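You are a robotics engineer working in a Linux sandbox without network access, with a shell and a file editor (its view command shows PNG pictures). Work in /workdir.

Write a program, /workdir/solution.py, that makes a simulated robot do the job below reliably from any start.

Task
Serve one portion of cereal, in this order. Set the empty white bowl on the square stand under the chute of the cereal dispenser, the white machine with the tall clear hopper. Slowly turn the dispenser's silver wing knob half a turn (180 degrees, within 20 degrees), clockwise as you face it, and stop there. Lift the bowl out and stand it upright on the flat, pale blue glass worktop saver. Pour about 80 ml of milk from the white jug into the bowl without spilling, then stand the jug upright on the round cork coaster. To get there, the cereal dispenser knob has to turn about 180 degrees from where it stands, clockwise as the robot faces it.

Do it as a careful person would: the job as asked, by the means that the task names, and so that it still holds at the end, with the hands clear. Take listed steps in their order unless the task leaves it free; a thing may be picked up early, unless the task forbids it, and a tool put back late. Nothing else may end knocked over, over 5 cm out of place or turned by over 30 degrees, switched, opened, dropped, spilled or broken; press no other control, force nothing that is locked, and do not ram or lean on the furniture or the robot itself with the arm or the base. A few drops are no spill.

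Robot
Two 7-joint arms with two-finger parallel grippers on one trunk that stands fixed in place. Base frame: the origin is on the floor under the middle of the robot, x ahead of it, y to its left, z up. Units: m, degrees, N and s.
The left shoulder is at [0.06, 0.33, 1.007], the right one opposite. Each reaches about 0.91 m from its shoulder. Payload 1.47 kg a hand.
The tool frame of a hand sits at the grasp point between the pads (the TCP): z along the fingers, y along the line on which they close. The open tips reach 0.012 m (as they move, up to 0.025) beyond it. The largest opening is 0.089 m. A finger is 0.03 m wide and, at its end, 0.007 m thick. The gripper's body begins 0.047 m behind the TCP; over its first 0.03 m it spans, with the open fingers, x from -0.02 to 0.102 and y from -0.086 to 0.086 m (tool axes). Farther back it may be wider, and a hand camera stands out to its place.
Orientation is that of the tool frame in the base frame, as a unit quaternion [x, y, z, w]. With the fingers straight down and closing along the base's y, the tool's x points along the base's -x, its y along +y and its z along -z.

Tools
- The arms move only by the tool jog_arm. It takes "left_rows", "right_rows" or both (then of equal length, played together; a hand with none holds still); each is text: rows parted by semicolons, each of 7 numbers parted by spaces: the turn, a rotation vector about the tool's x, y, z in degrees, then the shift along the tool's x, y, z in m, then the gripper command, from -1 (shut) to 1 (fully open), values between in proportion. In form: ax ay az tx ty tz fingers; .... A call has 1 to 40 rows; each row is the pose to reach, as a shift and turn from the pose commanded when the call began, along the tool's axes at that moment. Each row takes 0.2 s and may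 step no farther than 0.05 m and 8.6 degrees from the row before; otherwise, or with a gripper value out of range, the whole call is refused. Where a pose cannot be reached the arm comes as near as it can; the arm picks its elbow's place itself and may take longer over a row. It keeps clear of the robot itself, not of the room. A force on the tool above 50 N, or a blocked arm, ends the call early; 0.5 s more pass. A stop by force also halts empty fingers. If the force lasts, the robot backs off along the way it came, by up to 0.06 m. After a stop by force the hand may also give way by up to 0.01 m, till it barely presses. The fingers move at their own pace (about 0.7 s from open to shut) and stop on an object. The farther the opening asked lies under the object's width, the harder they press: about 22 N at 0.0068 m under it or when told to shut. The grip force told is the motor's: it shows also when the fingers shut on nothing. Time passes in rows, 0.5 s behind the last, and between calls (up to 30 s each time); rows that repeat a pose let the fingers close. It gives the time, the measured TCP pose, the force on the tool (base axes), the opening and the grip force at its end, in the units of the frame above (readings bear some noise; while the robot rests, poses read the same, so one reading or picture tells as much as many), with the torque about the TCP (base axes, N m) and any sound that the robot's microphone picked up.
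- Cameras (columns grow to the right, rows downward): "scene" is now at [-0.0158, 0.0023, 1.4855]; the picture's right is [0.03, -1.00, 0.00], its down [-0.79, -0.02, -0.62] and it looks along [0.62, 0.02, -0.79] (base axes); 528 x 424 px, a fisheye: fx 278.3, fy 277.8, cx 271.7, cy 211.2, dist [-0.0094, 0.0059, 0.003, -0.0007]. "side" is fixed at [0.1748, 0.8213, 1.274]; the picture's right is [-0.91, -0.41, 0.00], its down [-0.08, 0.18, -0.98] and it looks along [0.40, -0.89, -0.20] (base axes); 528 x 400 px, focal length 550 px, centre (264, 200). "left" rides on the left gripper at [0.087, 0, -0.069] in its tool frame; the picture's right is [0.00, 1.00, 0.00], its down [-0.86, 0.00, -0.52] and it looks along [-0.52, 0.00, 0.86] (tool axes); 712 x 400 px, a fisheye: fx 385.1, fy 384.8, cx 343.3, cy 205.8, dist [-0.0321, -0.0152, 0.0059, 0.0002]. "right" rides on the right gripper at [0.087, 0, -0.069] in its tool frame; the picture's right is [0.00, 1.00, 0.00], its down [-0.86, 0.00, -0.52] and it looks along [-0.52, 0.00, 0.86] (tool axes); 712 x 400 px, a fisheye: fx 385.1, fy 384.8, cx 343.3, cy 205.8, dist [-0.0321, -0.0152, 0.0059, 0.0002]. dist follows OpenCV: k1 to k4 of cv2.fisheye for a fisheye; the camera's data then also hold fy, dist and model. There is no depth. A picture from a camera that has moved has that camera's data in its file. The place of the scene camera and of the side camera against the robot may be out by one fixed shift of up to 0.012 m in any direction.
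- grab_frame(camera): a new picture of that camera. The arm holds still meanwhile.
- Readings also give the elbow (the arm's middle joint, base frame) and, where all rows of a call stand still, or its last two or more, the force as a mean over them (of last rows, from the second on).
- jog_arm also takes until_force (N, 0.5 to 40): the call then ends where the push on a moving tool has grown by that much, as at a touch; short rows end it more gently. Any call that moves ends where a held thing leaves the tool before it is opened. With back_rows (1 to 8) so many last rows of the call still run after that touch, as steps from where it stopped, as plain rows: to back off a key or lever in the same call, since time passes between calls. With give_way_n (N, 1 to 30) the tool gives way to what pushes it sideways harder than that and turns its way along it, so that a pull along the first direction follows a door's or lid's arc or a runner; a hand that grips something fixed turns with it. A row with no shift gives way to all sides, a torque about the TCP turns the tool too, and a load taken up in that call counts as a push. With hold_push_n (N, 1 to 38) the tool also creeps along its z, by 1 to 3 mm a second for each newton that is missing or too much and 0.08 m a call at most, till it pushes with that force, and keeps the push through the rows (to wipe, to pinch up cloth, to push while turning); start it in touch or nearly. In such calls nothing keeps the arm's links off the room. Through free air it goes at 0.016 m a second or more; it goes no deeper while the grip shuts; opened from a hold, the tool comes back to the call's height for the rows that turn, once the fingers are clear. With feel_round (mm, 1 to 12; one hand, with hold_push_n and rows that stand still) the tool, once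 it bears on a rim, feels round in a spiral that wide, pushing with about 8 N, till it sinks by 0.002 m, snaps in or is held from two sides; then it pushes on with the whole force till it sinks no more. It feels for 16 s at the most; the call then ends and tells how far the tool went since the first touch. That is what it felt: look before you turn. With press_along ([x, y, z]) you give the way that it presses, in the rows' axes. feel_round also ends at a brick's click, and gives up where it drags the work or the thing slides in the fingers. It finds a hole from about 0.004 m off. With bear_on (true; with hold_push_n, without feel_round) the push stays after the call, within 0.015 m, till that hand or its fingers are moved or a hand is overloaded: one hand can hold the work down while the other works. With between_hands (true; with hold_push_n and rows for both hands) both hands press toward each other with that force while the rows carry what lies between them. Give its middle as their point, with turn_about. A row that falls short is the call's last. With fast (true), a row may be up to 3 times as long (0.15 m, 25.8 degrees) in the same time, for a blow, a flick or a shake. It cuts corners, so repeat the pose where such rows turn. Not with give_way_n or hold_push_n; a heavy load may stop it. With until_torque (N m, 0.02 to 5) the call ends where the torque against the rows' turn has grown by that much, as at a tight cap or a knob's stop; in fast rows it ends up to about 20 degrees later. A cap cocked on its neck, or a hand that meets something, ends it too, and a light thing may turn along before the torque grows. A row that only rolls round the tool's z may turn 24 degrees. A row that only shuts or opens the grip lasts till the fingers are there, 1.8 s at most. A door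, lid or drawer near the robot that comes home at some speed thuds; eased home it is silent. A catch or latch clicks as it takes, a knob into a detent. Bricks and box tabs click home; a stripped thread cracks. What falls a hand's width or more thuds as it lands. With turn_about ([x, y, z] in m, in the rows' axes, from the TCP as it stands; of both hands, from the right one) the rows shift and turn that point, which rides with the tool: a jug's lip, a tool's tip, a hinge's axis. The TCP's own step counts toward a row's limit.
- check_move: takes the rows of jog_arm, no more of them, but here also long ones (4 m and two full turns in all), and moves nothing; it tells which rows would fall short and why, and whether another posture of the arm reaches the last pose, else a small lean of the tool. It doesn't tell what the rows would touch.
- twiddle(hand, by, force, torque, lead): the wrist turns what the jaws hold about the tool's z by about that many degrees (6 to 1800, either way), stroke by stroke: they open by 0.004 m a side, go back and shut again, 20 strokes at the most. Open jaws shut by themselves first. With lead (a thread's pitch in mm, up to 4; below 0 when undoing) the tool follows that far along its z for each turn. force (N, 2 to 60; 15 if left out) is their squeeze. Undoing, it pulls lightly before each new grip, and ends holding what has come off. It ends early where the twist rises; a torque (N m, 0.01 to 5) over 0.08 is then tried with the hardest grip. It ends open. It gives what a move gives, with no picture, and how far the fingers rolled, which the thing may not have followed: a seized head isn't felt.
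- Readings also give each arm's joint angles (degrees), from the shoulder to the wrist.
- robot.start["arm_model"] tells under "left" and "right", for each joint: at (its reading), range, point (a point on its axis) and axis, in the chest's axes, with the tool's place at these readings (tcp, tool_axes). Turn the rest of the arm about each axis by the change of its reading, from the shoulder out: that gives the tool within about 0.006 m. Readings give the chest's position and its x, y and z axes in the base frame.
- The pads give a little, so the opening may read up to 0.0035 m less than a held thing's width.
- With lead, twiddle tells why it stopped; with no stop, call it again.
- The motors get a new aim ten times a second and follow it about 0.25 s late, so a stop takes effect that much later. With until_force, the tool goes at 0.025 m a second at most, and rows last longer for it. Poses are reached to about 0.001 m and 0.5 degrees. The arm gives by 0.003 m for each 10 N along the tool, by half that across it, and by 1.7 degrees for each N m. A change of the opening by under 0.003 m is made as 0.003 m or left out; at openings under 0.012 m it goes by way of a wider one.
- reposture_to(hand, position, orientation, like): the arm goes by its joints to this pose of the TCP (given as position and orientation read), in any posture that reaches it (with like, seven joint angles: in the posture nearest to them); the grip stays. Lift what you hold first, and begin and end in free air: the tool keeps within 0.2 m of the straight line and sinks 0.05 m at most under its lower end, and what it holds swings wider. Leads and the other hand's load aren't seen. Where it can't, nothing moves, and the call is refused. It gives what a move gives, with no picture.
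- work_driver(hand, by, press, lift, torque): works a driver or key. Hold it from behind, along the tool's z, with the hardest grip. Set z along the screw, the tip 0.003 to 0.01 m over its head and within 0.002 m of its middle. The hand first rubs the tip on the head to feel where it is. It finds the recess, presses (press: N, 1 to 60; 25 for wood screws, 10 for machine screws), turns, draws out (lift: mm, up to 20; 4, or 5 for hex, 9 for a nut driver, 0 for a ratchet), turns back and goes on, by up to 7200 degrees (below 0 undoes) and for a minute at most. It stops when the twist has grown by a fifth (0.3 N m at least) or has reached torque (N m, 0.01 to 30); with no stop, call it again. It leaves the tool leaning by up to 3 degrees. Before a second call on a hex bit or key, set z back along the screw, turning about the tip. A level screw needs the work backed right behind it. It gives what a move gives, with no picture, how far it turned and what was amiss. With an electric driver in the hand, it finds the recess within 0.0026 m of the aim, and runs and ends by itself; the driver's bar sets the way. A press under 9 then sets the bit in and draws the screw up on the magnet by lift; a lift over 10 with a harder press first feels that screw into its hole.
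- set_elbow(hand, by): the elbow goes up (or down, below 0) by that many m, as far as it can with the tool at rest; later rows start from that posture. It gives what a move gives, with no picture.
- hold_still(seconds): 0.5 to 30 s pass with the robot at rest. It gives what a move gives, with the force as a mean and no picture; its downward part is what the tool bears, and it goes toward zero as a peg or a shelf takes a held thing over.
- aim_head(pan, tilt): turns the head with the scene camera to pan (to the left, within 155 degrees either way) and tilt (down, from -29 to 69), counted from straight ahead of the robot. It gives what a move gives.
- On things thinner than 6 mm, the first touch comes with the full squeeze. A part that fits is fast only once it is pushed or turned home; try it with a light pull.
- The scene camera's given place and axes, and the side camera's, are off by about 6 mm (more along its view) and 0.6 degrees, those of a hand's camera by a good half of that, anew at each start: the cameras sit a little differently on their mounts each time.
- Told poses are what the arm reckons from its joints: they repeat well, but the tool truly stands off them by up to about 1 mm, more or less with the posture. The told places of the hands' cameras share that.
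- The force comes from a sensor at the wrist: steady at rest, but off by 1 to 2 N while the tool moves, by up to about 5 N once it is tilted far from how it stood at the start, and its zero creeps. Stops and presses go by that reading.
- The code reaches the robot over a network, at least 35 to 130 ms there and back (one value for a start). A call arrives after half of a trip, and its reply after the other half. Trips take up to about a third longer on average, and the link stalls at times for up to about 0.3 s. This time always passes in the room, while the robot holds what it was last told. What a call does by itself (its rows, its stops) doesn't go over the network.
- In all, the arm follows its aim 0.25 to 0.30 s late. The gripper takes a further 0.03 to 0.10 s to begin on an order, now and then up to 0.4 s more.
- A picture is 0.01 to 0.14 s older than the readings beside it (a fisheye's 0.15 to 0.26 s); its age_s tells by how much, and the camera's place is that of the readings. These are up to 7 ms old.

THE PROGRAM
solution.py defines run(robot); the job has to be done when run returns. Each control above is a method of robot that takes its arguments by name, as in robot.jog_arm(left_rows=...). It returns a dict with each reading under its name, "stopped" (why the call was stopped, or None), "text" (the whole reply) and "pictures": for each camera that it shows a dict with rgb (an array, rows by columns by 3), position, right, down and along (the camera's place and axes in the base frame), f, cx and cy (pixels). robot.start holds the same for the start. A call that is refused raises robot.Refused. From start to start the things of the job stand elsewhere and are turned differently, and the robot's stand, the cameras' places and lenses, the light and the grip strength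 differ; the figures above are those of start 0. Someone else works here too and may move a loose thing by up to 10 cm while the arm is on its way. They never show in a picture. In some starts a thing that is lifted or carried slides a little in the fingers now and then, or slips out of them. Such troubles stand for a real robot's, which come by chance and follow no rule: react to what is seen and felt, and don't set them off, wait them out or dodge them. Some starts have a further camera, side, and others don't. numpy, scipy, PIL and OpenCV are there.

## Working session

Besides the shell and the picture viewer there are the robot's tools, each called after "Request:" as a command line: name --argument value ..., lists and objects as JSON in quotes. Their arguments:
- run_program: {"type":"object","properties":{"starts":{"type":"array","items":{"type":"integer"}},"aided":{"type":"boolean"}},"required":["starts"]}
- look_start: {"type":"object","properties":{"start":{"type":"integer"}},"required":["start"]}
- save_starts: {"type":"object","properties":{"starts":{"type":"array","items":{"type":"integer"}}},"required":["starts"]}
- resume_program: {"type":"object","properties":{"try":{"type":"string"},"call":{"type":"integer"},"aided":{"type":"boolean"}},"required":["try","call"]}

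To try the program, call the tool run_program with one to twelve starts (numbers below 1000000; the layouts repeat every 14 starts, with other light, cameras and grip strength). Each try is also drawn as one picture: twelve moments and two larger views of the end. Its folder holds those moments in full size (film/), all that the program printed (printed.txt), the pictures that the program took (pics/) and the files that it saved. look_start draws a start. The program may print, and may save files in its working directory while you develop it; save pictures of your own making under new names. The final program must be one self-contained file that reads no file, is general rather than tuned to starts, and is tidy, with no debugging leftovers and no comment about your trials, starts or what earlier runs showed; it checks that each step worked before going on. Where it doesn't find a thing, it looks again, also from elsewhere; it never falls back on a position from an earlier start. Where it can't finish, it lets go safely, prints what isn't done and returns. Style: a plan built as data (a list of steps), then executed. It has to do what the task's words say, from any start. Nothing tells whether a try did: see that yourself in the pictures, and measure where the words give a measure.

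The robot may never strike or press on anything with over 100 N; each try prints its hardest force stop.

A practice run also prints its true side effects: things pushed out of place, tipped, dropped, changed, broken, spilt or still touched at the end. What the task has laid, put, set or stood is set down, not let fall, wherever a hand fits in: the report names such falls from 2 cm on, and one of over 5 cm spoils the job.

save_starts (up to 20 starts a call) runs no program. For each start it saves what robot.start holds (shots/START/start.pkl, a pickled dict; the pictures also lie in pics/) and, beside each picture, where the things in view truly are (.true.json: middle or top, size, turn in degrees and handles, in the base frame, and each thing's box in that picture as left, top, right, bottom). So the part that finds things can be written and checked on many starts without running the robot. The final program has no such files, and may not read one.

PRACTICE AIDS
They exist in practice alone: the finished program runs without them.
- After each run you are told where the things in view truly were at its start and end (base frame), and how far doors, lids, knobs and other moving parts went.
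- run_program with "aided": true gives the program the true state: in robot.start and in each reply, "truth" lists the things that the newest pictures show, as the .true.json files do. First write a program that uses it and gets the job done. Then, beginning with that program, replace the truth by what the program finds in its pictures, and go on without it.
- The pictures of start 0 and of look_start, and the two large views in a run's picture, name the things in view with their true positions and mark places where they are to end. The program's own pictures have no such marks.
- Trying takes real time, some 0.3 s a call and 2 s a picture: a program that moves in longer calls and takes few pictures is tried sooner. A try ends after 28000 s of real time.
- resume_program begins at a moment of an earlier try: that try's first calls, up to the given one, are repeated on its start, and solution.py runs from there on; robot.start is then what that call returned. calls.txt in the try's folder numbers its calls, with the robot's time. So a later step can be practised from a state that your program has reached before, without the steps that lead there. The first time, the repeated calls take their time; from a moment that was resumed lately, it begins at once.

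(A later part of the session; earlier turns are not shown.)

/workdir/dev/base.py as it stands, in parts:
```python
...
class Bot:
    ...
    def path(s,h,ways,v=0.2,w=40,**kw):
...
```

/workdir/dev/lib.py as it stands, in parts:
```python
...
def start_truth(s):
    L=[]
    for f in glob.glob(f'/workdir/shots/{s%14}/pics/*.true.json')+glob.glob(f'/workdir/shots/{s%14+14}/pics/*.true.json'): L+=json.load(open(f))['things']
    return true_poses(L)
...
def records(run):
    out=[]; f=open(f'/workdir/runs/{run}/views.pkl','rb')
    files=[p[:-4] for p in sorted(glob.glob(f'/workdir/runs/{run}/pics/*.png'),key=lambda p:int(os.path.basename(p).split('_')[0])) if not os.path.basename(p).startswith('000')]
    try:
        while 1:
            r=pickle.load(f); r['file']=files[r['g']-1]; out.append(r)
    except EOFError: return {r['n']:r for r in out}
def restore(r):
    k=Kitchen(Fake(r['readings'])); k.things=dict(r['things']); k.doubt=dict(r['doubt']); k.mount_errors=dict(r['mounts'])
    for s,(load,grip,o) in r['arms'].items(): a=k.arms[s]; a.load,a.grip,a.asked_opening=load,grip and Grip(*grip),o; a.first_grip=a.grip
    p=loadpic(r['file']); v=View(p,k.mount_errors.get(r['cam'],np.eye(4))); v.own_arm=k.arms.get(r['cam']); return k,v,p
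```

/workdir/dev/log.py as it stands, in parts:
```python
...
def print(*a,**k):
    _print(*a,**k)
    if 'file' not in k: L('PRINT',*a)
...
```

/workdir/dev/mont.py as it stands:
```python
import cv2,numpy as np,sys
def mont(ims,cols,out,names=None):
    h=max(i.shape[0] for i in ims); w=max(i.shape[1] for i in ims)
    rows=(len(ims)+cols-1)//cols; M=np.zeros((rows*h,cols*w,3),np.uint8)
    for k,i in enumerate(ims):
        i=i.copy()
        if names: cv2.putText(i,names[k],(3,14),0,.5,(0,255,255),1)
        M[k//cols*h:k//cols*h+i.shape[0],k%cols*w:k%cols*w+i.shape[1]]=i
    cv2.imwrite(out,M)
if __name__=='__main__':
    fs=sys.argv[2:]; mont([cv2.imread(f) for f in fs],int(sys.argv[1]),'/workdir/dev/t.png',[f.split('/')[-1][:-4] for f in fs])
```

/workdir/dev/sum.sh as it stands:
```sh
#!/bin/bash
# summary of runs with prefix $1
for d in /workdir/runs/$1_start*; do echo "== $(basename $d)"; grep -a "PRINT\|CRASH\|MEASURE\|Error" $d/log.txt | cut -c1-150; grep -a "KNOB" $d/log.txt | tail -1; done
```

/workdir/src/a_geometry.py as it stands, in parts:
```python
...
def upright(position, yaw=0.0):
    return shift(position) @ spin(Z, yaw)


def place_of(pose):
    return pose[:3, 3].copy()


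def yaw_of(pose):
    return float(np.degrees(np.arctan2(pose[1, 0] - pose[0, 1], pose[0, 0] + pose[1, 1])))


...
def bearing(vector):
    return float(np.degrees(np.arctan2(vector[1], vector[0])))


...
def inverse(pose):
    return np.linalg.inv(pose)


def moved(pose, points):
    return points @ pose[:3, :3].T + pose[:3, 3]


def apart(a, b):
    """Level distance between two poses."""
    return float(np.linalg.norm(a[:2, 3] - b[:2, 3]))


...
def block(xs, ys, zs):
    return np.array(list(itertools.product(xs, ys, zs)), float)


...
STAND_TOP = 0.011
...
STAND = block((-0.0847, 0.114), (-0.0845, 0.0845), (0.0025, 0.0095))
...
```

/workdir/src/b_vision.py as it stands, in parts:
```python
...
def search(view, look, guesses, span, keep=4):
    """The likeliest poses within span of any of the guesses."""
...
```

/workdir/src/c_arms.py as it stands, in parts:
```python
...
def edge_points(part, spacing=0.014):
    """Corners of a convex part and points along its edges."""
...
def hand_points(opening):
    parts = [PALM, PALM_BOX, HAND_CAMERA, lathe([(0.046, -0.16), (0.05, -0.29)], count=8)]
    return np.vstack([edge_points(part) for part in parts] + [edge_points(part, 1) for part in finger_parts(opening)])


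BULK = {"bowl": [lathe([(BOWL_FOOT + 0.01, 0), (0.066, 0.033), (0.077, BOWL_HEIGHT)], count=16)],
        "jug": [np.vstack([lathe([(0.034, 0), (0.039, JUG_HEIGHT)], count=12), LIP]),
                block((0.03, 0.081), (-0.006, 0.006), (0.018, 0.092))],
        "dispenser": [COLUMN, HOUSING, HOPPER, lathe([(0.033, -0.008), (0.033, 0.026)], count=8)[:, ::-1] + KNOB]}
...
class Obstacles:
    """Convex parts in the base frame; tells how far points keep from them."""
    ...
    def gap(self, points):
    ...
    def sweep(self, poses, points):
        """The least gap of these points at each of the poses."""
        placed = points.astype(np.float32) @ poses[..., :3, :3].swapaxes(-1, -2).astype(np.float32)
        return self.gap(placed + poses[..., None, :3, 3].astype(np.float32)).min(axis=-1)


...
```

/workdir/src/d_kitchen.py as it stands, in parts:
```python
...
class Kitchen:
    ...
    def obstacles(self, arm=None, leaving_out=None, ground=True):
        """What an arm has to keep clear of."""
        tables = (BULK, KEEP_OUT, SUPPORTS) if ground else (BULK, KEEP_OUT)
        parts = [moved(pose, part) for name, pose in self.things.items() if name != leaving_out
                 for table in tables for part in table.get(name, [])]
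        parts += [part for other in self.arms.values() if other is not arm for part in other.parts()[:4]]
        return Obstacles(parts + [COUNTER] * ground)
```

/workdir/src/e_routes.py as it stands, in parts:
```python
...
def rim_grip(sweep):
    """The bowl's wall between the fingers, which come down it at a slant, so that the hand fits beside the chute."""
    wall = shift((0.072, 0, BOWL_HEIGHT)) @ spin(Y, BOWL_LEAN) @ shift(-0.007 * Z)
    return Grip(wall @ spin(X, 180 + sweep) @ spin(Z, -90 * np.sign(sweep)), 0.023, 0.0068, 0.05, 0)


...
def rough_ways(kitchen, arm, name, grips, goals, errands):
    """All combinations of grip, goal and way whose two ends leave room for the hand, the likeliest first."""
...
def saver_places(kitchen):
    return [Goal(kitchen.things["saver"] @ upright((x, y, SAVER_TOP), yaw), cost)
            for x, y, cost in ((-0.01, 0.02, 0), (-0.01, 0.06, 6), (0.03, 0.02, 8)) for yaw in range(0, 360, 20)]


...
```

```bash
cd /workdir && for s in 38 40; do echo == $s; awk '/STEP turn the knob/{f=1} /STEP stand the bowl/{f=0} f' runs/014_start$s/log.txt | grep -av "scene spot" | cut -c1-165 | head -60; done
```

```text
== 38
[204] STEP turn the knob half a turn True
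[204] WAY right bowl c38 g0.0 eNone (84,35,up)>(51,35,up) yaw162 q[-1, 18, 17, 95, 56, 59, -131]
[209]    #111 jog r [0.36, -0.55, 1.2] q [-31, -45, -15, 132, 22, 60, -50] F [0.1, 0.4, -0.2] w 0.0223  
[210]    #112 rep r [0.572, -0.351, 1.156] q [-14, -13, -1, 113, 39, 59, -90] F [0.2, 0.3, 0.0] w 0.0223  
[212]    #113 rep r [0.63, -0.037, 1.065] q [-1, 18, 17, 94, 56, 60, -131] F [0.3, 0.1, -0.1] w 0.0223  
[212]  #114 right spot bowl True sup0.99 seen0.42 n1 err(1,-1,2) [0.708, 0.075, 0.919]
[212]  #114 right spot dispenser True sup0.98 seen0.57 n1 err(0,-1,1,0d) [0.704, 0.071, 0.906]
[214]    #115 jog r [0.636, 0.016, 0.998] q [3, 26, 19, 95, 58, 49, -135] F [0.2, 0.1, -0.1] w 0.0223  
[214]  #116 right spot bowl True sup0.85 seen0.40 n1 err(1,-2,1) [0.708, 0.074, 0.917]
[214]  #116 right spot dispenser True sup0.96 seen0.36 n1 err(1,-2,1,0d) [0.705, 0.07, 0.906]
[218]    #117 jog r [0.642, 0.056, 0.967] q [7, 32, 21, 92, 59, 43, -136] F [0.4, 0.2, -0.1] w 0.0223  
[219]    #118 jog r [0.641, 0.056, 0.967] q [7, 32, 21, 92, 59, 43, -136] F [-0.4, -0.3, -0.1] w 0.0068  
[220]    #119 jog r [0.642, 0.056, 0.978] q [7, 31, 20, 90, 56, 46, -132] F [0.2, 0.2, -2.8] w 0.0068  
[220]  #120 right hold bowl 0.99/0.30 best 0.99 n1 err(-0,-2,-0) borne 2.7 tilt 0.8 true 1 grip [67.0, 1.0, 50.0]
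[220]  #120 right spot saver False sup0.12 seen0.14 n9 err(-1,-1,-1,0d) [0.709, -0.281, 0.904]
[220] PRINT stand the bowl on the saver: the right arm has no clear way with the bowl
[224]    #122 jog r [0.642, 0.055, 0.971] q [7, 32, 20, 90, 57, 45, -133] F [0.3, 0.3, -2.6] w 0.0068  
[225]    #123 jog r [0.642, 0.056, 0.967] q [7, 32, 21, 91, 58, 45, -134] F [0.1, 0.0, -1.9] w 0.0068 stopped in row 4 (right hand): the force on the tool changed by
[226]    #124 jog r [0.642, 0.056, 0.967] q [7, 32, 21, 91, 58, 45, -134] F [0.2, 0.2, -0.2] w 0.0223  
[229]    #125 jog r [0.639, 0.015, 0.995] q [2, 27, 20, 94, 58, 50, -134] F [0.1, 0.3, -0.1] w 0.0223  
[231]    #126 jog r [0.633, -0.035, 1.065] q [-2, 19, 18, 93, 56, 60, -130] F [0.3, 0.3, -0.4] w 0.0223  
[233]    #127 rep r [0.36, -0.55, 1.2] q [-31, -45, -15, 132, 22, 60, -50] F [0.0, 0.3, -0.3] w 0.0223  
[233] WAY right bowl c42 g0.0 eNone (84,35,up)>(51,35,up) yaw162 q[-1, 19, 17, 94, 55, 59, -130]
[237]    #129 jog r [0.36, -0.55, 1.2] q [-31, -45, -15, 132, 22, 60, -50] F [-0.1, 0.4, -0.2] w 0.0223  
[240]    #130 rep r [0.63, -0.032, 1.065] q [-1, 19, 17, 94, 56, 59, -130] F [0.1, 0.3, 0.0] w 0.0223  
[240]  #131 right spot bowl True sup0.99 seen0.52 n1 err(0,-1,-0) [0.707, 0.076, 0.916]
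[240]  #131 right spot dispenser True sup0.96 seen0.56 n1 err(1,-2,1,0d) [0.705, 0.07, 0.906]
[243]    #132 jog r [0.637, 0.018, 0.996] q [4, 27, 19, 94, 58, 50, -134] F [0.1, 0.2, 0.2] w 0.0223  
[243]  #133 right spot bowl True sup0.85 seen0.39 n1 err(3,2,-0) [0.71, 0.079, 0.916]
[243]  #133 right spot dispenser True sup0.97 seen0.34 n1 err(1,-1,1,0d) [0.705, 0.071, 0.906]
[246]    #134 jog r [0.644, 0.061, 0.968] q [8, 32, 20, 90, 57, 44, -133] F [0.1, 0.2, 0.0] w 0.0223  
[248]    #135 jog r [0.643, 0.062, 0.967] q [8, 33, 20, 90, 57, 44, -133] F [-0.2, 0.2, -0.1] w 0.0079  
[250]    #136 jog r [0.644, 0.06, 0.978] q [8, 32, 20, 90, 56, 45, -132] F [-0.2, -0.1, -3.6] w 0.0076  
[250]  #137 right hold bowl 0.99/0.31 best 0.99 n1 err(1,-1,-1) borne 3.6 tilt 1.7 true 3 grip [67.0, 2.0, 49.0]
[250]  #137 right spot saver False sup0.12 seen0.04 n9 err(-1,-1,-1,0d) [0.709, -0.281, 0.904]
[250] PRINT stand the bowl on the saver: the right arm has no clear way with the bowl
[254]    #139 jog r [0.645, 0.059, 0.969] q [7, 33, 21, 90, 58, 45, -134] F [0.1, 0.4, -2.6] w 0.0076  
[256]    #140 jog r [0.645, 0.059, 0.966] q [7, 33, 21, 90, 58, 45, -134] F [0.0, 0.2, -2.1] w 0.0076 stopped in row 3 (right hand): the force on the tool changed by
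[256]    #141 jog r [0.645, 0.059, 0.966] q [7, 33, 21, 90, 58, 45, -134] F [0.2, 0.1, 0.0] w 0.0232  
[259]    #142 jog r [0.642, 0.018, 0.994] q [2, 28, 20, 93, 58, 50, -135] F [0.0, 0.3, -0.2] w 0.0232  
[261]    #143 jog r [0.637, -0.032, 1.065] q [-2, 21, 18, 92, 56, 60, -130] F [0.1, 0.2, -0.2] w 0.0232  
[264]    #144 rep r [0.361, -0.549, 1.2] q [-30, -45, -15, 132, 23, 60, -50] F [-0.2, 0.3, -0.1] w 0.0232  
[264] WAY right bowl c47 g0.0 eNone (46,35,up)>(-27,35,up) yaw-138 q[-10, 14, 38, 108, 50, 14, -34]
[268]    #146 jog r [0.361, -0.549, 1.2] q [-30, -45, -15, 132, 23, 60, -50] F [-0.3, 0.3, -0.1] w 0.0232  
[270]    #147 rep r [0.676, -0.047, 1.064] q [-9, 14, 37, 108, 50, 14, -34] F [0.0, 0.3, -0.5] w 0.0232  
[270]  #148 right spot bowl True sup0.97 seen0.40 n1 err(2,-0,-0) [0.711, 0.081, 0.916]
[270]  #148 right spot dispenser True sup0.94 seen0.42 n1 err(2,-0,0,0d) [0.707, 0.072, 0.905]
[273]    #149 jog r [0.711, -0.011, 0.996] q [-3, 29, 36, 100, 47, 5, -36] F [0.0, 0.3, 0.0] w 0.0232  
[273]  #150 right spot bowl True sup0.88 seen0.43 n1 err(-0,2,-1) [0.709, 0.083, 0.915]
[273]  #150 right spot dispenser True sup0.95 seen0.29 n9 err(0,-1,0,0d) [0.705, 0.071, 0.905]
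[277]    #151 jog r [0.737, 0.021, 0.965] q [6, 38, 29, 91, 42, 4, -32] F [-0.1, 0.2, 0.0] w 0.0232  
[279]    #152 jog r [0.737, 0.021, 0.966] q [5, 38, 30, 92, 42, 3, -32] F [1.1, 0.6, 1.1] w 0.0085  
[281]    #153 jog r [0.738, 0.02, 0.975] q [6, 37, 28, 91, 41, 6, -30] F [0.1, 0.4, -2.8] w 0.0085  
[281]  #154 right hold bowl 0.68/0.06 best 0.68 n1 err(-4,-1,-3) borne 2.8 tilt 0.5 true 3 grip [69.0, 0.0, 51.0]
[281]  #154 right spot saver False sup0.98 seen0.14 n9 err(-1,-1,-1,0d) [0.709, -0.281, 0.904]
[281] WAY right bowl c34 g0.0 eNone (46,35,up)>(-27,35,up) yaw-138 q[6, 37, 28, 91, 41, 6, -30]
[290]    #156 jog r [0.734, -0.09, 0.975] q [-18, 32, 43, 101, 50, 9, -48] F [0.1, 0.6, -2.7] w 0.0085  
[290]  #157 right hold bowl 0.94/0.37 best 0.94 n1 err(-1,-2,0) borne 2.7 tilt 1.7 true 2 grip [67.0, -2.0, 49.0]
[295]    #158 jog r [0.688, -0.154, 0.973] q [-18, 30, 54, 114, 64, -34, -38] F [0.1, 0.5, -3.0] w 0.0085  
[295]  #159 right hold bowl 0.99/0.39 best 0.99 n1 err(-1,-1,-0) borne 3.0 tilt 0.9 true 1 grip [67.0, -2.0, 48.0]
== 40
[164] STEP turn the knob half a turn True
[164]  #87 left spot bowl True sup0.90 seen0.71 n1 err(1,1,-0) [0.707, -0.026, 0.916]
[164] WAY right bowl c35 g0.0 eNone (94,35,up)>(31,35,up) yaw142 q[-11, 28, 14, 79, 49, 82, -138]
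[170]    #88 jog r [0.36, -0.55, 1.2] q [-30, -44, -15, 131, 22, 60, -50] F [0.5, 0.2, 0.5] w 0.0228  
[172]    #89 rep r [0.561, -0.394, 1.155] q [-18, -8, -2, 105, 35, 71, -93] F [0.2, 0.0, 0.5] w 0.0228  
[174]    #90 rep r [0.651, -0.146, 1.065] q [-12, 28, 16, 79, 48, 81, -137] F [0.6, 0.2, 0.1] w 0.0228  
[174]  #91 right spot bowl True sup0.99 seen0.50 n1 err(0,-0,-1) [0.706, -0.027, 0.915]
[174]  #91 right spot dispenser True sup0.96 seen0.55 n1 err(-0,-1,1,-0d) [0.705, -0.031, 0.906]
[177]    #92 jog r [0.647, -0.096, 0.995] q [-8, 30, 18, 87, 50, 70, -142] F [0.4, 0.2, 0.4] w 0.0228  
[177]  #93 right spot bowl True sup0.88 seen0.54 n1 err(3,3,-3) [0.709, -0.024, 0.914]
[177]  #93 right spot dispenser True sup0.92 seen0.36 n1 err(-0,-1,1,-0d) [0.705, -0.031, 0.906]
[181]    #94 jog r [0.647, -0.053, 0.964] q [-5, 33, 19, 88, 51, 64, -142] F [0.6, 0.2, 0.3] w 0.0228  
[182]    #95 jog r [0.647, -0.054, 0.964] q [-5, 33, 19, 88, 51, 64, -142] F [0.4, -0.7, 0.3] w 0.0088  
[183]    #96 jog r [0.646, -0.053, 0.975] q [-5, 32, 19, 88, 51, 64, -141] F [0.4, 0.2, -2.7] w 0.0088  
[183]  #97 right hold bowl 0.76/0.30 best 0.76 n1 err(2,-0,-2) borne 3.0 tilt 1.9 true 2 grip [68.0, 2.0, 46.0]
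[183]  #97 right spot saver False sup0.71 seen0.01 n9 err(-2,-1,-2,0d) [0.708, -0.381, 0.903]
[183] PRINT stand the bowl on the saver: the right arm has no clear way with the bowl
[187]    #99 jog r [0.646, -0.055, 0.967] q [-6, 33, 20, 88, 53, 64, -143] F [0.4, 0.1, -2.6] w 0.0088  
[188]    #100 jog r [0.646, -0.055, 0.963] q [-6, 33, 20, 89, 53, 64, -144] F [0.3, 0.2, -1.9] w 0.0088 stopped in row 4 (right hand): the force on the tool changed 
[189]    #101 jog r [0.646, -0.055, 0.963] q [-6, 33, 20, 89, 53, 64, -144] F [0.3, 0.4, 0.2] w 0.0231  
[191]    #102 jog r [0.65, -0.097, 0.99] q [-10, 32, 18, 87, 51, 70, -143] F [0.7, 0.4, -0.1] w 0.0231  
[194]    #103 jog r [0.652, -0.146, 1.065] q [-14, 28, 18, 80, 50, 81, -138] F [0.7, 0.3, -0.1] w 0.0231  
[196]    #104 rep r [0.563, -0.393, 1.151] q [-24, -8, 2, 106, 36, 70, -94] F [0.5, 0.8, 0.1] w 0.0231  
[198]    #105 rep r [0.36, -0.549, 1.2] q [-30, -45, -15, 132, 22, 60, -50] F [0.4, 0.0, 0.3] w 0.0231  
[198] WAY right bowl c41 g0.0 eNone (84,35,up)>(31,35,up) yaw142 q[1, 16, 1, 95, 58, 72, -137]
[202]    #107 jog r [0.36, -0.55, 1.2] q [-30, -45, -15, 132, 22, 60, -50] F [0.4, 0.4, 0.3] w 0.0231  
[204]    #108 rep r [0.546, -0.391, 1.156] q [-13, -14, -8, 114, 40, 65, -93] F [0.5, 0.5, 0.1] w 0.0231  
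[207]    #109 rep r [0.632, -0.133, 1.065] q [0, 16, 2, 95, 58, 72, -137] F [0.8, 0.4, 0.2] w 0.0231  
[207]  #110 right spot bowl True sup0.99 seen0.51 n1 err(0,-0,-1) [0.706, -0.024, 0.915]
[207]  #110 right spot dispenser True sup0.97 seen0.57 n1 err(-0,-0,0,-0d) [0.705, -0.03, 0.905]
[210]    #111 jog r [0.636, -0.082, 0.994] q [4, 21, 6, 99, 62, 61, -142] F [0.9, 0.5, 0.2] w 0.0231  
[210]  #112 right spot bowl True sup0.97 seen0.46 n10 err(1,2,-1) [0.707, -0.022, 0.915]
[210]  #112 right spot dispenser True sup0.97 seen0.33 n1 err(0,0,0,-0d) [0.705, -0.03, 0.905]
[214]    #113 jog r [0.642, -0.039, 0.967] q [7, 26, 7, 96, 61, 56, -140] F [0.7, 0.5, 0.3] w 0.0231  
[214]    #114 jog r [0.642, -0.039, 0.967] q [7, 26, 7, 97, 61, 56, -140] F [0.8, -0.2, 0.2] w 0.0065  
[216]    #115 jog r [0.64, -0.04, 0.976] q [6, 25, 8, 97, 63, 57, -141] F [0.7, 0.6, -3.0] w 0.0065  
[216]  #116 right hold bowl 0.99/0.37 best 0.99 n1 err(-0,-0,-0) borne 3.3 tilt 1.1 true 2 grip [67.0, 1.0, 50.0]
[216]  #116 right spot saver False sup0.12 seen0.04 n9 err(-2,-1,-2,0d) [0.708, -0.381, 0.903]
[216] PRINT stand the bowl on the saver: the right arm has no clear way with the bowl
[220]    #118 jog r [0.641, -0.04, 0.971] q [8, 26, 5, 97, 64, 58, -142] F [0.8, 0.3, -2.4] w 0.0065  
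[221]    #119 jog r [0.641, -0.04, 0.966] q [8, 26, 6, 97, 65, 58, -143] F [0.7, 0.2, -1.5] w 0.0065 stopped in row 4 (right hand): the force on the tool changed by 
[222]    #120 jog r [0.641, -0.04, 0.966] q [8, 26, 6, 97, 65, 58, -143] F [0.7, 0.3, 0.1] w 0.0228  
[224]    #121 jog r [0.637, -0.082, 0.994] q [4, 22, 4, 98, 63, 63, -142] F [0.7, 0.5, 0.4] w 0.0228  
[226]    #122 jog r [0.632, -0.132, 1.066] q [0, 17, 2, 94, 59, 73, -137] F [0.7, 0.3, 0.1] w 0.0228  
[228]    #123 rep r [0.546, -0.392, 1.157] q [-11, -14, -10, 113, 40, 66, -93] F [0.4, 0.5, 0.0] w 0.0228  
[230]    #124 rep r [0.36, -0.55, 1.2] q [-31, -45, -15, 132, 22, 60, -50] F [0.5, 0.6, 0.4] w 0.0228  
[230] WAY right bowl c49 g0.0 eNone (56,35,up)>(13,35,up) yaw-98 q[13, 13, -7, 101, 66, 44, -57]
[234]    #126 jog r [0.36, -0.55, 1.2] q [-30, -45, -15, 132, 22, 60, -50] F [0.5, 0.5, 0.3] w 0.0228  
[236]    #127 rep r [0.695, -0.15, 1.065] q [11, 14, -5, 101, 65, 45, -56] F [0.5, 0.7, 0.6] w 0.0228  
[236]  #128 right spot bowl True sup0.99 seen0.43 n1 err(-1,-1,-1) [0.704, -0.021, 0.915]
[236]  #128 right spot dispenser True sup0.94 seen0.42 n9 err(-1,-1,-2,-0d) [0.704, -0.031, 0.903]
[239]    #129 jog r [0.721, -0.112, 0.995] q [13, 23, -2, 98, 73, 37, -64] F [0.5, 0.5, 0.1] w 0.0228  
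[239]  #130 right spot bowl True sup0.99 seen0.43 n1 err(-1,-0,-2) [0.704, -0.02, 0.915]
[239]  #130 right spot dispenser True sup0.95 seen0.29 n9 err(0,0,-2,-0d) [0.705, -0.03, 0.903]
[243]    #131 jog r [0.744, -0.076, 0.966] q [15, 31, 0, 91, 74, 34, -64] F [0.1, 0.6, 0.0] w 0.0228  
[244]    #132 jog r [0.744, -0.076, 0.966] q [15, 31, 0, 91, 74, 34, -64] F [-0.3, 1.0, 0.0] w 0.0075  
[246]    #133 jog r [0.744, -0.077, 0.976] q [15, 30, 0, 91, 72, 35, -62] F [0.6, 0.5, -2.3] w 0.0075  
[246]  #134 right hold bowl 0.93/0.14 best 0.93 n1 err(-2,0,-2) borne 2.3 tilt 0.2 true 1 grip [69.0, 0.0, 51.0]
[246]  #134 right spot saver False sup0.79 seen0.13 n9 err(-2,-1,-2,0d) [0.708, -0.381, 0.903]
[246] WAY right bowl c36 g0.0 eNone (56,35,up)>(13,35,up) yaw-98 q[15, 30, 0, 91, 72, 35, -62]
```

```bash
cd /workdir && cat > dev/t25.py <<'E'
from lib import *
for run,n in (('014_start38',121),('014_start38',138),('014_start40',98),('014_start40',117)):
    R=records(run); k,v,p=restore(R[n]); arm=k.arms['right']; name='bowl'
    thing=k.things['bowl']; own=inverse(k.things['dispenser'])@thing
    room, air = (k.obstacles(arm, leaving_out=name, ground=g) for g in (True, False))
    load = np.vstack([edge_points(part, 0.03) for part in BULK[name]])
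    print(run,n,'bowl in disp',place_of(own),'load gap',air.sweep(thing,load),'hand gap',room.sweep(arm.pose,hand_points(arm.grip.width)),
      [round(float(Obstacles([moved(k.things['dispenser'],q)]).sweep(arm.pose,hand_points(arm.grip.width))),4) for q in BULK['dispenser']], len(rough_ways(k,arm,name,None,saver_places(k),{None:[]})))
E
python3 dev/t25.py
```

```text
014_start38 121 bowl in disp [0.0019 0.0058 0.0223] load gap 0.0068842173 hand gap 0.0011454821 [0.0971, 0.0011, 0.0533, 0.0076] 125
014_start38 138 bowl in disp [0.0035 0.0089 0.0237] load gap 0.0058247447 hand gap 0.0007212162 [0.096, 0.0007, 0.0512, 0.0051] 125
014_start40 98 bowl in disp [0.0021 0.008  0.022 ] load gap 0.0064195395 hand gap 0.0018385649 [0.0835, 0.0018, 0.0532, 0.0144] 125
014_start40 117 bowl in disp [-0.0012  0.0096  0.0212] load gap 0.010201991 hand gap 0.0018671751 [0.1007, 0.0019, 0.0547, 0.0046] 125
```

```bash
cd /workdir && cat > dev/t26.py <<'E'
from lib import *
obs=[Obstacles([q]) for q in BULK['dispenser']]+[Obstacles([STAND]),Obstacles([block((-1,1),(-1,1),(-1,0))])]
def gaps(sweep,yaw,off,lift,op):
    g=rim_grip(sweep); T=upright((off[0],off[1],STAND_TOP+lift),yaw)@g.tool
    return T,[float(o.sweep(T,hand_points(op)))*1000 for o in obs]
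for sweep in (50,-50,57,-57,64,-64):
  for yaw in range(175,330,10):
    T,a=gaps(sweep,yaw,(0,0),0,0.023); _,b=gaps(sweep,yaw,(0,0),0.01,0.007); _,c=gaps(sweep,yaw,(0,0),0.006,0.007)
    if min(a)>3 and min(c)>2: print(sweep,yaw,f"head {bearing(T[:3,2]):.0f} pitch {np.degrees(-np.arcsin(T[2,2])):.0f}",np.round(a).astype(int),'lift10',np.round(b).astype(int)[[1,3]],'lift6',np.round(c).astype(int)[[1,3]])
T,_=gaps(50,215,(0,0),0.01,0.007)
P=moved(T,hand_points(0.007)); i=obs[1].gap(P).argmin(); print(P[i],hand_points(0.007)[i])
E
python3 dev/t26.py
```

```text
50 175 head -74 pitch 35 [104   7  65   5  19  29] lift10 [2 1] lift6 [6 3]
50 185 head -64 pitch 35 [110   7  66   3  19  29] lift10 [5 0] lift6 [6 3]
50 255 head 6 pitch 35 [70  7 65 10 19 29] lift10 [5 7] lift6 [5 9]
50 265 head 16 pitch 35 [61  7 64 13 19 29] lift10 [ 2 11] lift6 [ 6 14]
50 275 head 26 pitch 35 [50  7 64 15 19 29] lift10 [ 4 15] lift6 [ 6 18]
50 285 head 36 pitch 35 [38  7 62 17 19 29] lift10 [ 6 18] lift6 [ 8 20]
50 295 head 46 pitch 35 [29  7 61 21 19 29] lift10 [ 7 23] lift6 [10 24]
50 305 head 56 pitch 35 [18  9 60 23 19 29] lift10 [ 8 27] lift6 [10 28]
50 315 head 66 pitch 35 [10 10 58 30 19 29] lift10 [ 7 29] lift6 [10 31]
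-50 175 head 64 pitch 35 [110   7  66   3  19  29] lift10 [5 0] lift6 [6 3]
-50 185 head 74 pitch 35 [104   7  65   5  19  29] lift10 [2 1] lift6 [6 3]
-50 195 head 84 pitch 35 [97  7 64 15 19 29] lift10 [ 5 11] lift6 [ 6 13]
-50 205 head 94 pitch 35 [87  8 64 21 19 29] lift10 [ 6 17] lift6 [ 9 20]
-50 215 head 104 pitch 35 [70 10 62 26 19 29] lift10 [ 6 20] lift6 [10 21]
-50 225 head 114 pitch 35 [58 10 61 31 19 29] lift10 [ 7 27] lift6 [10 27]
-50 235 head 124 pitch 35 [50  9 60 33 19 29] lift10 [ 8 29] lift6 [10 31]
-50 245 head 134 pitch 35 [39  7 58 36 19 29] lift10 [ 7 36] lift6 [10 36]
-50 255 head 144 pitch 35 [29  7 58 40 19 29] lift10 [ 6 39] lift6 [ 8 39]
-50 265 head 154 pitch 35 [19  7 58 46 19 29] lift10 [ 4 45] lift6 [ 6 45]
-50 275 head 164 pitch 35 [ 5  7 57 50 19 29] lift10 [ 2 47] lift6 [ 4 50]
57 175 head -79 pitch 29 [102   8  69  13  20  30] lift10 [5 8] lift6 [ 8 10]
57 185 head -69 pitch 29 [109  11  69   6  20  30] lift10 [5 2] lift6 [9 2]
57 195 head -59 pitch 29 [114  11  70   5  20  30] lift10 [9 1] lift6 [9 3]
57 255 head 1 pitch 29 [70 11 70 10 20 30] lift10 [8 6] lift6 [8 7]
57 265 head 11 pitch 29 [61  9 69 16 20 30] lift10 [ 5 13] lift6 [ 9 15]
57 275 head 21 pitch 29 [49 11 68 18 20 30] lift10 [ 5 16] lift6 [ 9 19]
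57 285 head 31 pitch 29 [40 11 67 20 20 30] lift10 [ 8 19] lift6 [ 9 23]
57 295 head 41 pitch 29 [30 11 66 22 20 30] lift10 [ 9 22] lift6 [11 24]
57 305 head 51 pitch 29 [19 11 64 25 20 30] lift10 [ 9 27] lift6 [13 28]
57 315 head 61 pitch 29 [ 9 12 63 27 20 30] lift10 [ 9 31] lift6 [13 32]
-57 175 head 69 pitch 29 [109  11  69   6  20  30] lift10 [5 2] lift6 [9 2]
-57 185 head 79 pitch 29 [102   8  69  13  20  30] lift10 [5 8] lift6 [ 8 10]
-57 195 head 89 pitch 29 [95 11 68 22 20 30] lift10 [ 7 18] lift6 [ 7 19]
-57 205 head 99 pitch 29 [81 11 67 24 20 30] lift10 [ 9 20] lift6 [12 23]
-57 215 head 109 pitch 29 [67 12 66 29 20 30] lift10 [ 9 24] lift6 [13 24]
-57 225 head 119 pitch 29 [55 12 64 35 20 30] lift10 [ 9 31] lift6 [13 31]
-57 235 head 129 pitch 29 [46 11 63 36 20 30] lift10 [ 9 32] lift6 [13 34]
-57 245 head 139 pitch 29 [35 11 62 41 20 30] lift10 [ 9 38] lift6 [11 39]
-57 255 head 149 pitch 29 [25 11 62 45 20 30] lift10 [ 8 44] lift6 [ 9 45]
-57 265 head 159 pitch 29 [15 11 62 50 20 30] lift10 [ 5 48] lift6 [ 9 51]
64 175 head -83 pitch 23 [100  13  72  20  22  31] lift10 [ 8 15] lift6 [ 9 17]
64 185 head -73 pitch 23 [107  12  74  12  22  31] lift10 [9 6] lift6 [12  7]
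64 195 head -63 pitch 23 [113  15  74   7  22  31] lift10 [9 5] lift6 [13  5]
64 205 head -53 pitch 23 [116  15  75   7  22  31] lift10 [12  2] lift6 [13  4]
64 245 head -13 pitch 23 [81 15 75  4 22 31] lift10 [12  1] lift6 [16  2]
64 255 head -3 pitch 23 [71 15 75  9 22 31] lift10 [12  5] lift6 [12  6]
64 265 head 7 pitch 23 [61 14 74 18 22 31] lift10 [ 7 14] lift6 [ 9 16]
64 275 head 17 pitch 23 [49 11 73 21 22 31] lift10 [ 9 18] lift6 [11 22]
64 285 head 27 pitch 23 [41 15 72 24 22 31] lift10 [ 9 22] lift6 [13 24]
64 295 head 37 pitch 23 [32 15 70 26 22 31] lift10 [11 23] lift6 [13 27]
64 305 head 47 pitch 23 [20 15 69 27 22 31] lift10 [12 25] lift6 [14 28]
64 315 head 57 pitch 23 [ 8 15 68 29 22 31] lift10 [12 30] lift6 [16 32]
-64 175 head 73 pitch 23 [107  12  74  12  22  31] lift10 [9 6] lift6 [12  7]
-64 185 head 83 pitch 23 [100  13  72  20  22  31] lift10 [ 8 15] lift6 [ 9 17]
-64 195 head 93 pitch 23 [92 15 72 24 22 31] lift10 [11 22] lift6 [11 24]
-64 205 head 103 pitch 23 [75 15 70 29 22 31] lift10 [12 24] lift6 [15 27]
-64 215 head 113 pitch 23 [62 15 69 33 22 31] lift10 [12 27] lift6 [16 28]
-64 225 head 123 pitch 23 [54 15 68 38 22 31] lift10 [12 34] lift6 [16 34]
-64 235 head 133 pitch 23 [42 15 67 38 22 31] lift10 [12 36] lift6 [14 36]
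-64 245 head 143 pitch 23 [31 15 67 44 22 31] lift10 [11 40] lift6 [13 41]
-64 255 head 153 pitch 23 [22 15 67 49 22 31] lift10 [ 9 46] lift6 [13 47]
-64 265 head 163 pitch 23 [10 11 67 51 22 31] lift10 [ 7 48] lift6 [11 51]
[-0.0415  0.0016  0.1239] [ 0.007  -0.0555 -0.0387]
```

```bash
cd /workdir && cat > dev/t27.py <<'E'
from lib import *
import re
for d in sorted(glob.glob('/workdir/runs/'+sys.argv[1]+'_start*')):
    run=os.path.basename(d); R=records(run); out=[]; prev=None
    for n,r in R.items():
        T=r['true']
        if 'bowl' not in T or 'dispenser' not in T: continue
        o=place_of(inverse(T['dispenser'])@T['bowl'])*1000
        if np.hypot(*o[:2])<25:
            load=[s[0] for s,a in r['arms'].items() if a[0]]
            cur=(tuple(np.round(o).astype(int).tolist()),''.join(load))
            if cur!=prev: out.append(f"{n}{cur[1]}{cur[0]}")
            prev=cur
    print(run,' '.join(out))
E
python3 dev/t27.py 014; grep -ah "WAY.*bowl" runs/014*/log.txt | cut -c1-90 | awk '{print $3,$5,$8}' | sort | uniq -c | sort -rn | head -30
```

```text
014_start29 60l(0, -2, 21) 66(1, -3, 11) 96r(-1, 1, 21) 97r(-1, 1, 22)
014_start30 79l(1, 2, 22) 85(1, 2, 11) 104(2, 2, 11) 115r(0, 6, 20) 116r(0, 7, 20)
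014_start31 60l(-1, -2, 22) 66(-1, -2, 11) 96r(-3, 1, 21) 97r(-4, 1, 21)
014_start32 59l(2, 0, 22) 65(3, 0, 11) 95r(0, 2, 20) 96r(1, 2, 20)
014_start33 90l(-1, 1, 20) 96(0, 3, 11) 126r(-2, 3, 20) 127r(-2, 2, 19)
014_start34 60l(1, 1, 22) 66(2, 0, 11) 85(1, 1, 11) 96r(-1, 6, 20)
014_start35 61l(2, -2, 22) 67(3, -3, 11) 86(2, -3, 11) 96r(-1, 0, 19) 97r(-1, 1, 19)
014_start37 60l(0, 2, 22) 66(1, 1, 11) 96r(-2, 4, 19)
014_start38 84l(3, 4, 22) 90(3, 4, 11) 120r(3, 5, 23) 121r(2, 6, 23) 128(3, 5, 11) 137r(3, 9, 25) 138r(3, 10, 24) 145(4, 9, 11) 154r(7, 11, 22)
014_start39 65l(1, -2, 22) 71(2, -1, 11) 101r(-1, 3, 19)
014_start40 60l(2, 3, 23) 66(1, 2, 11) 85(1, 3, 11) 97r(0, 7, 24) 106(1, 6, 11) 116r(-1, 10, 21) 125(0, 10, 11) 134r(2, 9, 22)
014_start41 95l(2, -1, 22) 101(2, -1, 11) 120(2, 0, 11) 130r(1, 3, 21) 131r(0, 3, 20)
      2 right c38 (84,35,up)>(51,35,up)
      2 right c37 (84,35,up)>(51,35,up)
      2 right c33 (84,35,up)>(51,35,up)
      2 right c26 (84,35,up)>(50,34,up)
      2 right c24 (84,35,up)>(50,33,up)
      2 left c26 (-56,35,up)>(-56,35,up)
      2 left c23 (-36,35,up)>(-56,34,up)
      1 right c49 (56,35,up)>(13,35,up)
      1 right c47 (46,35,up)>(-27,35,up)
      1 right c42 (84,35,up)>(51,35,up)
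      1 right c41 (84,35,up)>(31,35,up)
      1 right c40 (84,35,up)>(51,35,up)
      1 right c39 (84,35,up)>(51,35,up)
      1 right c37 (84,35,up)>(31,35,up)
      1 right c36 (84,35,up)>(31,35,up)
      1 right c36 (56,35,up)>(13,35,up)
      1 right c35 (94,35,up)>(31,35,up)
      1 right c34 (84,35,up)>(31,35,up)
      1 right c34 (46,35,up)>(-27,35,up)
      1 right c27 (85,35,up)>(30,33,up)
      1 right c27 (84,35,up)>(50,34,up)
      1 right c26 (84,35,up)>(31,34,up)
      1 right c25 (84,36,up)>(30,34,up)
      1 right c25 (84,35,up)>(50,34,up)
      1 right c23 (84,35,up)>(49,34,up)
      1 left c29 (-46,35,up)>(-56,35,up)
      1 left c29 (-36,35,up)>(-56,35,up)
      1 left c29 (-26,35,up)>(-56,35,up)
      1 left c29 (-26,35,up)>(-46,35,up)
      1 left c27 (-56,35,up)>(-56,35,up)
```

```bash
cd /workdir && for s in 30 37; do echo == $s; grep -a -B7 -A7 "rests on" runs/014_start$s/log.txt | grep -av "scene spot" | cut -c1-165; done; echo == 38; grep -a -B3 -A3 "has slid" runs/014_start38/log.txt | grep -av "scene spot" | cut -c1-165; dev/sum.sh 014 | grep -a "==\|MEAS" | awk '/==/{printf "\n%s ",$2} /MEAS/{printf "%.0f ",$3}'
```

```text
== 30
[34]  #26 right spot saver False sup0.96 seen0.13 n9 err(1,0,1,0d) [0.711, -0.38, 0.906]
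[34] WAY right jug c6 g1.0 eNone (61,58,up)>(20,58,up) yaw-23 q[27, -1, 9, 124, 26, 30, -44]
[38]    #28 jog r [0.506, -0.005, 1.001] q [25, -2, 8, 125, 29, 31, -49] F [0.4, -1.2, 0.3] w 0.0744 stopped in row 9 (right hand): the force on the tool changed by 
[38] PRINT move the jug out of the way of the knob: the jug rests on something
[41]    #30 jog r [0.506, -0.005, 1.0] q [25, -2, 8, 125, 28, 31, -49] F [0.1, -0.9, 0.8] w 0.0883  
[43]    #31 jog r [0.487, -0.037, 1.06] q [24, -12, 6, 125, 26, 42, -47] F [0.2, -0.9, 0.0] w 0.0883  
[45]    #32 jog r [0.472, -0.064, 1.11] q [22, -18, 4, 123, 24, 51, -46] F [0.3, -0.8, 0.4] w 0.0883  
[47]    #33 rep r [0.359, -0.55, 1.2] q [-30, -45, -15, 131, 22, 60, -50] F [0.1, -1.2, 0.0] w 0.0883  
== 37
[179] WAY right bowl c25 g0.0 eNone (84,36,up)>(30,34,up) yaw142 q[36, 28, -24, 94, 76, 63, -142]
[188]    #98 jog r [0.637, -0.107, 0.974] q [28, 25, -29, 99, 74, 73, -150] F [2.1, 1.7, -2.8] w 0.0088  
[188]  #99 right hold bowl 0.99/0.32 best 0.99 n1 err(-0,-1,1) borne 2.9 tilt 0.3 true 1 grip [67.0, 1.0, 51.0]
[190]    #100 jog r [0.635, -0.131, 0.976] q [37, 11, -28, 118, 86, 43, -144] F [2.0, 1.1, -1.7] w 0.0088  
[190]  #101 right hold bowl 0.99/0.43 best 0.99 n1 err(1,-0,1) borne 1.8 tilt 0.5 true 1 grip [68.0, 1.0, 52.0]
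[193]    #102 jog r [0.647, -0.16, 0.977] q [43, 9, -25, 120, 108, 13, -144] F [1.8, 0.9, -0.9] w 0.0088  
[193] PRINT stand the bowl on the saver: the bowl rests on something
[194]    #104 jog r [0.647, -0.16, 0.976] q [43, 9, -25, 120, 108, 13, -144] F [1.3, 1.2, 1.3] w 0.0236  
[197]    #105 jog r [0.611, -0.182, 1.004] q [43, -2, -24, 128, 99, 10, -139] F [2.1, 0.8, 1.9] w 0.0232  
[199]    #106 jog r [0.568, -0.206, 1.065] q [38, -18, -20, 140, 62, 7, -106] F [1.9, 0.9, 1.7] w 0.0232  
[201]    #107 rep r [0.36, -0.55, 1.2] q [-30, -45, -15, 132, 22, 60, -50] F [1.5, 0.2, 1.8] w 0.0232  
== 38
[340]  #181 right spot bowl True sup0.92 seen0.68 n1 err(1,-0,-0) [0.699, -0.261, 0.909]
[340] WAY right jug c23 g0.0 e90 (25,15,up)>(65,15,up) yaw30 q[41, 16, -69, 132, 117, 64, -134]
[345]    #182 jog r [0.639, -0.431, 0.978] q [38, 19, -66, 129, 116, 67, -132] F [-0.9, 1.2, 0.7] w 0.0727 stopped in row 6 (right hand): the force on the tool chang
[345] PRINT pour the milk: the jug has slid in the fingers
[348]    #184 jog r [0.639, -0.431, 0.977] q [38, 19, -66, 129, 116, 67, -132] F [0.0, 0.2, -0.1] w 0.0887  
[351]    #185 jog r [0.57, -0.466, 0.998] q [41, -4, -74, 136, 99, 56, -134] F [0.1, 0.4, 0.0] w 0.0887  
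[353]    #186 jog r [0.518, -0.493, 1.065] q [24, -28, -58, 139, 75, 42, -119] F [0.1, 0.3, -0.2] w 0.0887  
--
[375]  #197 right spot bowl True sup0.93 seen0.68 n1 err(1,0,-0) [0.699, -0.261, 0.909]
[375] WAY right jug c20 g2.0 e90 (30,15,up)>(74,15,up) yaw30 q[36, 21, -67, 128, 114, 71, -131]
[380]    #198 jog r [0.655, -0.424, 0.98] q [32, 27, -64, 122, 113, 78, -129] F [-0.7, 1.4, 0.8] w 0.0713 stopped in row 8 (right hand): the force on the tool change
[380] PRINT pour the milk: the jug has slid in the fingers
[383]    #200 jog r [0.655, -0.425, 0.979] q [31, 28, -64, 122, 112, 79, -129] F [0.0, 0.2, -0.1] w 0.0887  
[386]    #201 jog r [0.591, -0.469, 0.999] q [31, 18, -72, 128, 101, 81, -130] F [0.3, 0.2, -0.1] w 0.0887  
[388]    #202 jog r [0.545, -0.504, 1.065] q [34, -10, -74, 128, 77, 64, -122] F [0.1, 0.3, -0.2] w 0.0887  

014_start29 125 46 
014_start30 147 66 
014_start31 136 53 
014_start32 152 74 
014_start33 150 68 
014_start34 137 56 
014_start35 127 46 
014_start37 126 44 
014_start38 122 42 
014_start39 131 48 
014_start40 151 69 
014_start41 124 44 
```

```bash
cd /workdir && cat > dev/t28.py <<'E'
from lib import *
for d in sorted(glob.glob('/workdir/runs/'+sys.argv[1]+'_start*')):
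    run=os.path.basename(d); R=records(run); out=[]; prev=None
    for n,r in R.items():
        T=r['true']; loads=[a[0] for a in r['arms'].values()]
        if prev:
            for name in T:
                if name in prev[0] and name not in loads and name not in prev[1] and apart(T[name],prev[0][name])>0.008:
                    out.append(f"#{prev[2]}-{n} {name} {((T[name]-prev[0][name])[:2,3]*1000).round()} {yaw_of(T[name])-yaw_of(prev[0][name]):.0f}d")
        prev=(T,loads,n)
    print(run,out)
E
python3 dev/t28.py 014;python3 dev/t28.py 013; python3 dev/t28.py 010
```

```text
014_start29 []
014_start30 []
014_start31 []
014_start32 []
014_start33 []
014_start34 []
014_start35 []
014_start37 []
014_start38 []
014_start39 []
014_start40 []
014_start41 []
013_start0 []
013_start8 []
010_start0 []
010_start10 []
010_start11 []
010_start12 []
010_start13 []
010_start15 []
010_start4 []
010_start5 []
010_start6 []
010_start7 []
010_start8 []
010_start9 []
```

```bash
cd /workdir && cat > dev/t29.py <<'E'
from lib import *
for d in sorted(glob.glob('/workdir/runs/01[034]_start*')):
    run=os.path.basename(d); R=records(run); S=start_truth(int(run.split('start')[1]))
    r=[r for r in R.values() if r['cam']=='scene'][0]
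    print(run,[(n,((r['true'][n]-S[n])[:2,3]*1000).round().tolist()) for n in S if n in r['true'] and apart(S[n],r['true'][n])>0.003],end='; ')
E
python3 dev/t29.py; ls runs/014_start29; cat runs/014_start29/printed.txt
```

```text
010_start0 []; 010_start10 []; 010_start11 []; 010_start12 []; 010_start13 []; 010_start15 []; 010_start4 []; 010_start5 []; 010_start6 []; 010_start7 []; 010_start8 []; 010_start9 []; 013_start0 []; 013_start8 []; 014_start29 []; 014_start30 []; 014_start31 []; 014_start32 []; 014_start33 []; 014_start34 []; 014_start35 []; 014_start37 []; 014_start38 []; 014_start39 []; 014_start40 []; 014_start41 []; calls.txt
film
film.png
log.txt
pics
printed.txt
solution.py
views.pkl
done: knob turned by 180 degrees, 79 ml of milk poured
```

```bash
cd /workdir && cat > dev/t30.py <<'E'
from lib import *
import re
D=[]
for d in sorted(glob.glob('/workdir/runs/01[34]_start*')):
    run=os.path.basename(d); R=records(run); log=open(d+'/log.txt').read().split('\n')
    groups=[];cur=[];last=None
    for l in log:
        m=re.search(r'#(\d+) right hold jug',l)
        if m: last=int(m.group(1))
        if 'MILK_LEVEL' in l: cur.append(last)
        if 'MEASURE_MILK' in l: groups.append((float(l.split()[2]),np.mean([R[n]['readings']['right_mean force'][2] for n in cur]))); cur=[]
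    D.append((groups[0][0]-groups[-1][0],(groups[-1][1]-groups[0][1])/9.81*1000))
D=np.array(D); print(D.round().T,D.mean(0),D.std(0))
E
python3 dev/t30.py
```

```text
[[ 80.  80.  79.  81.  83.  78.  82.  81.  81.  81.  80.  82.  83.  81.]
 [ 86.  68.  86.  76. 107.  90. 119.  79.  66.  87.  75.  89.  85.  81.]] [80.9339 85.2993] [ 1.1841 13.4527]
```

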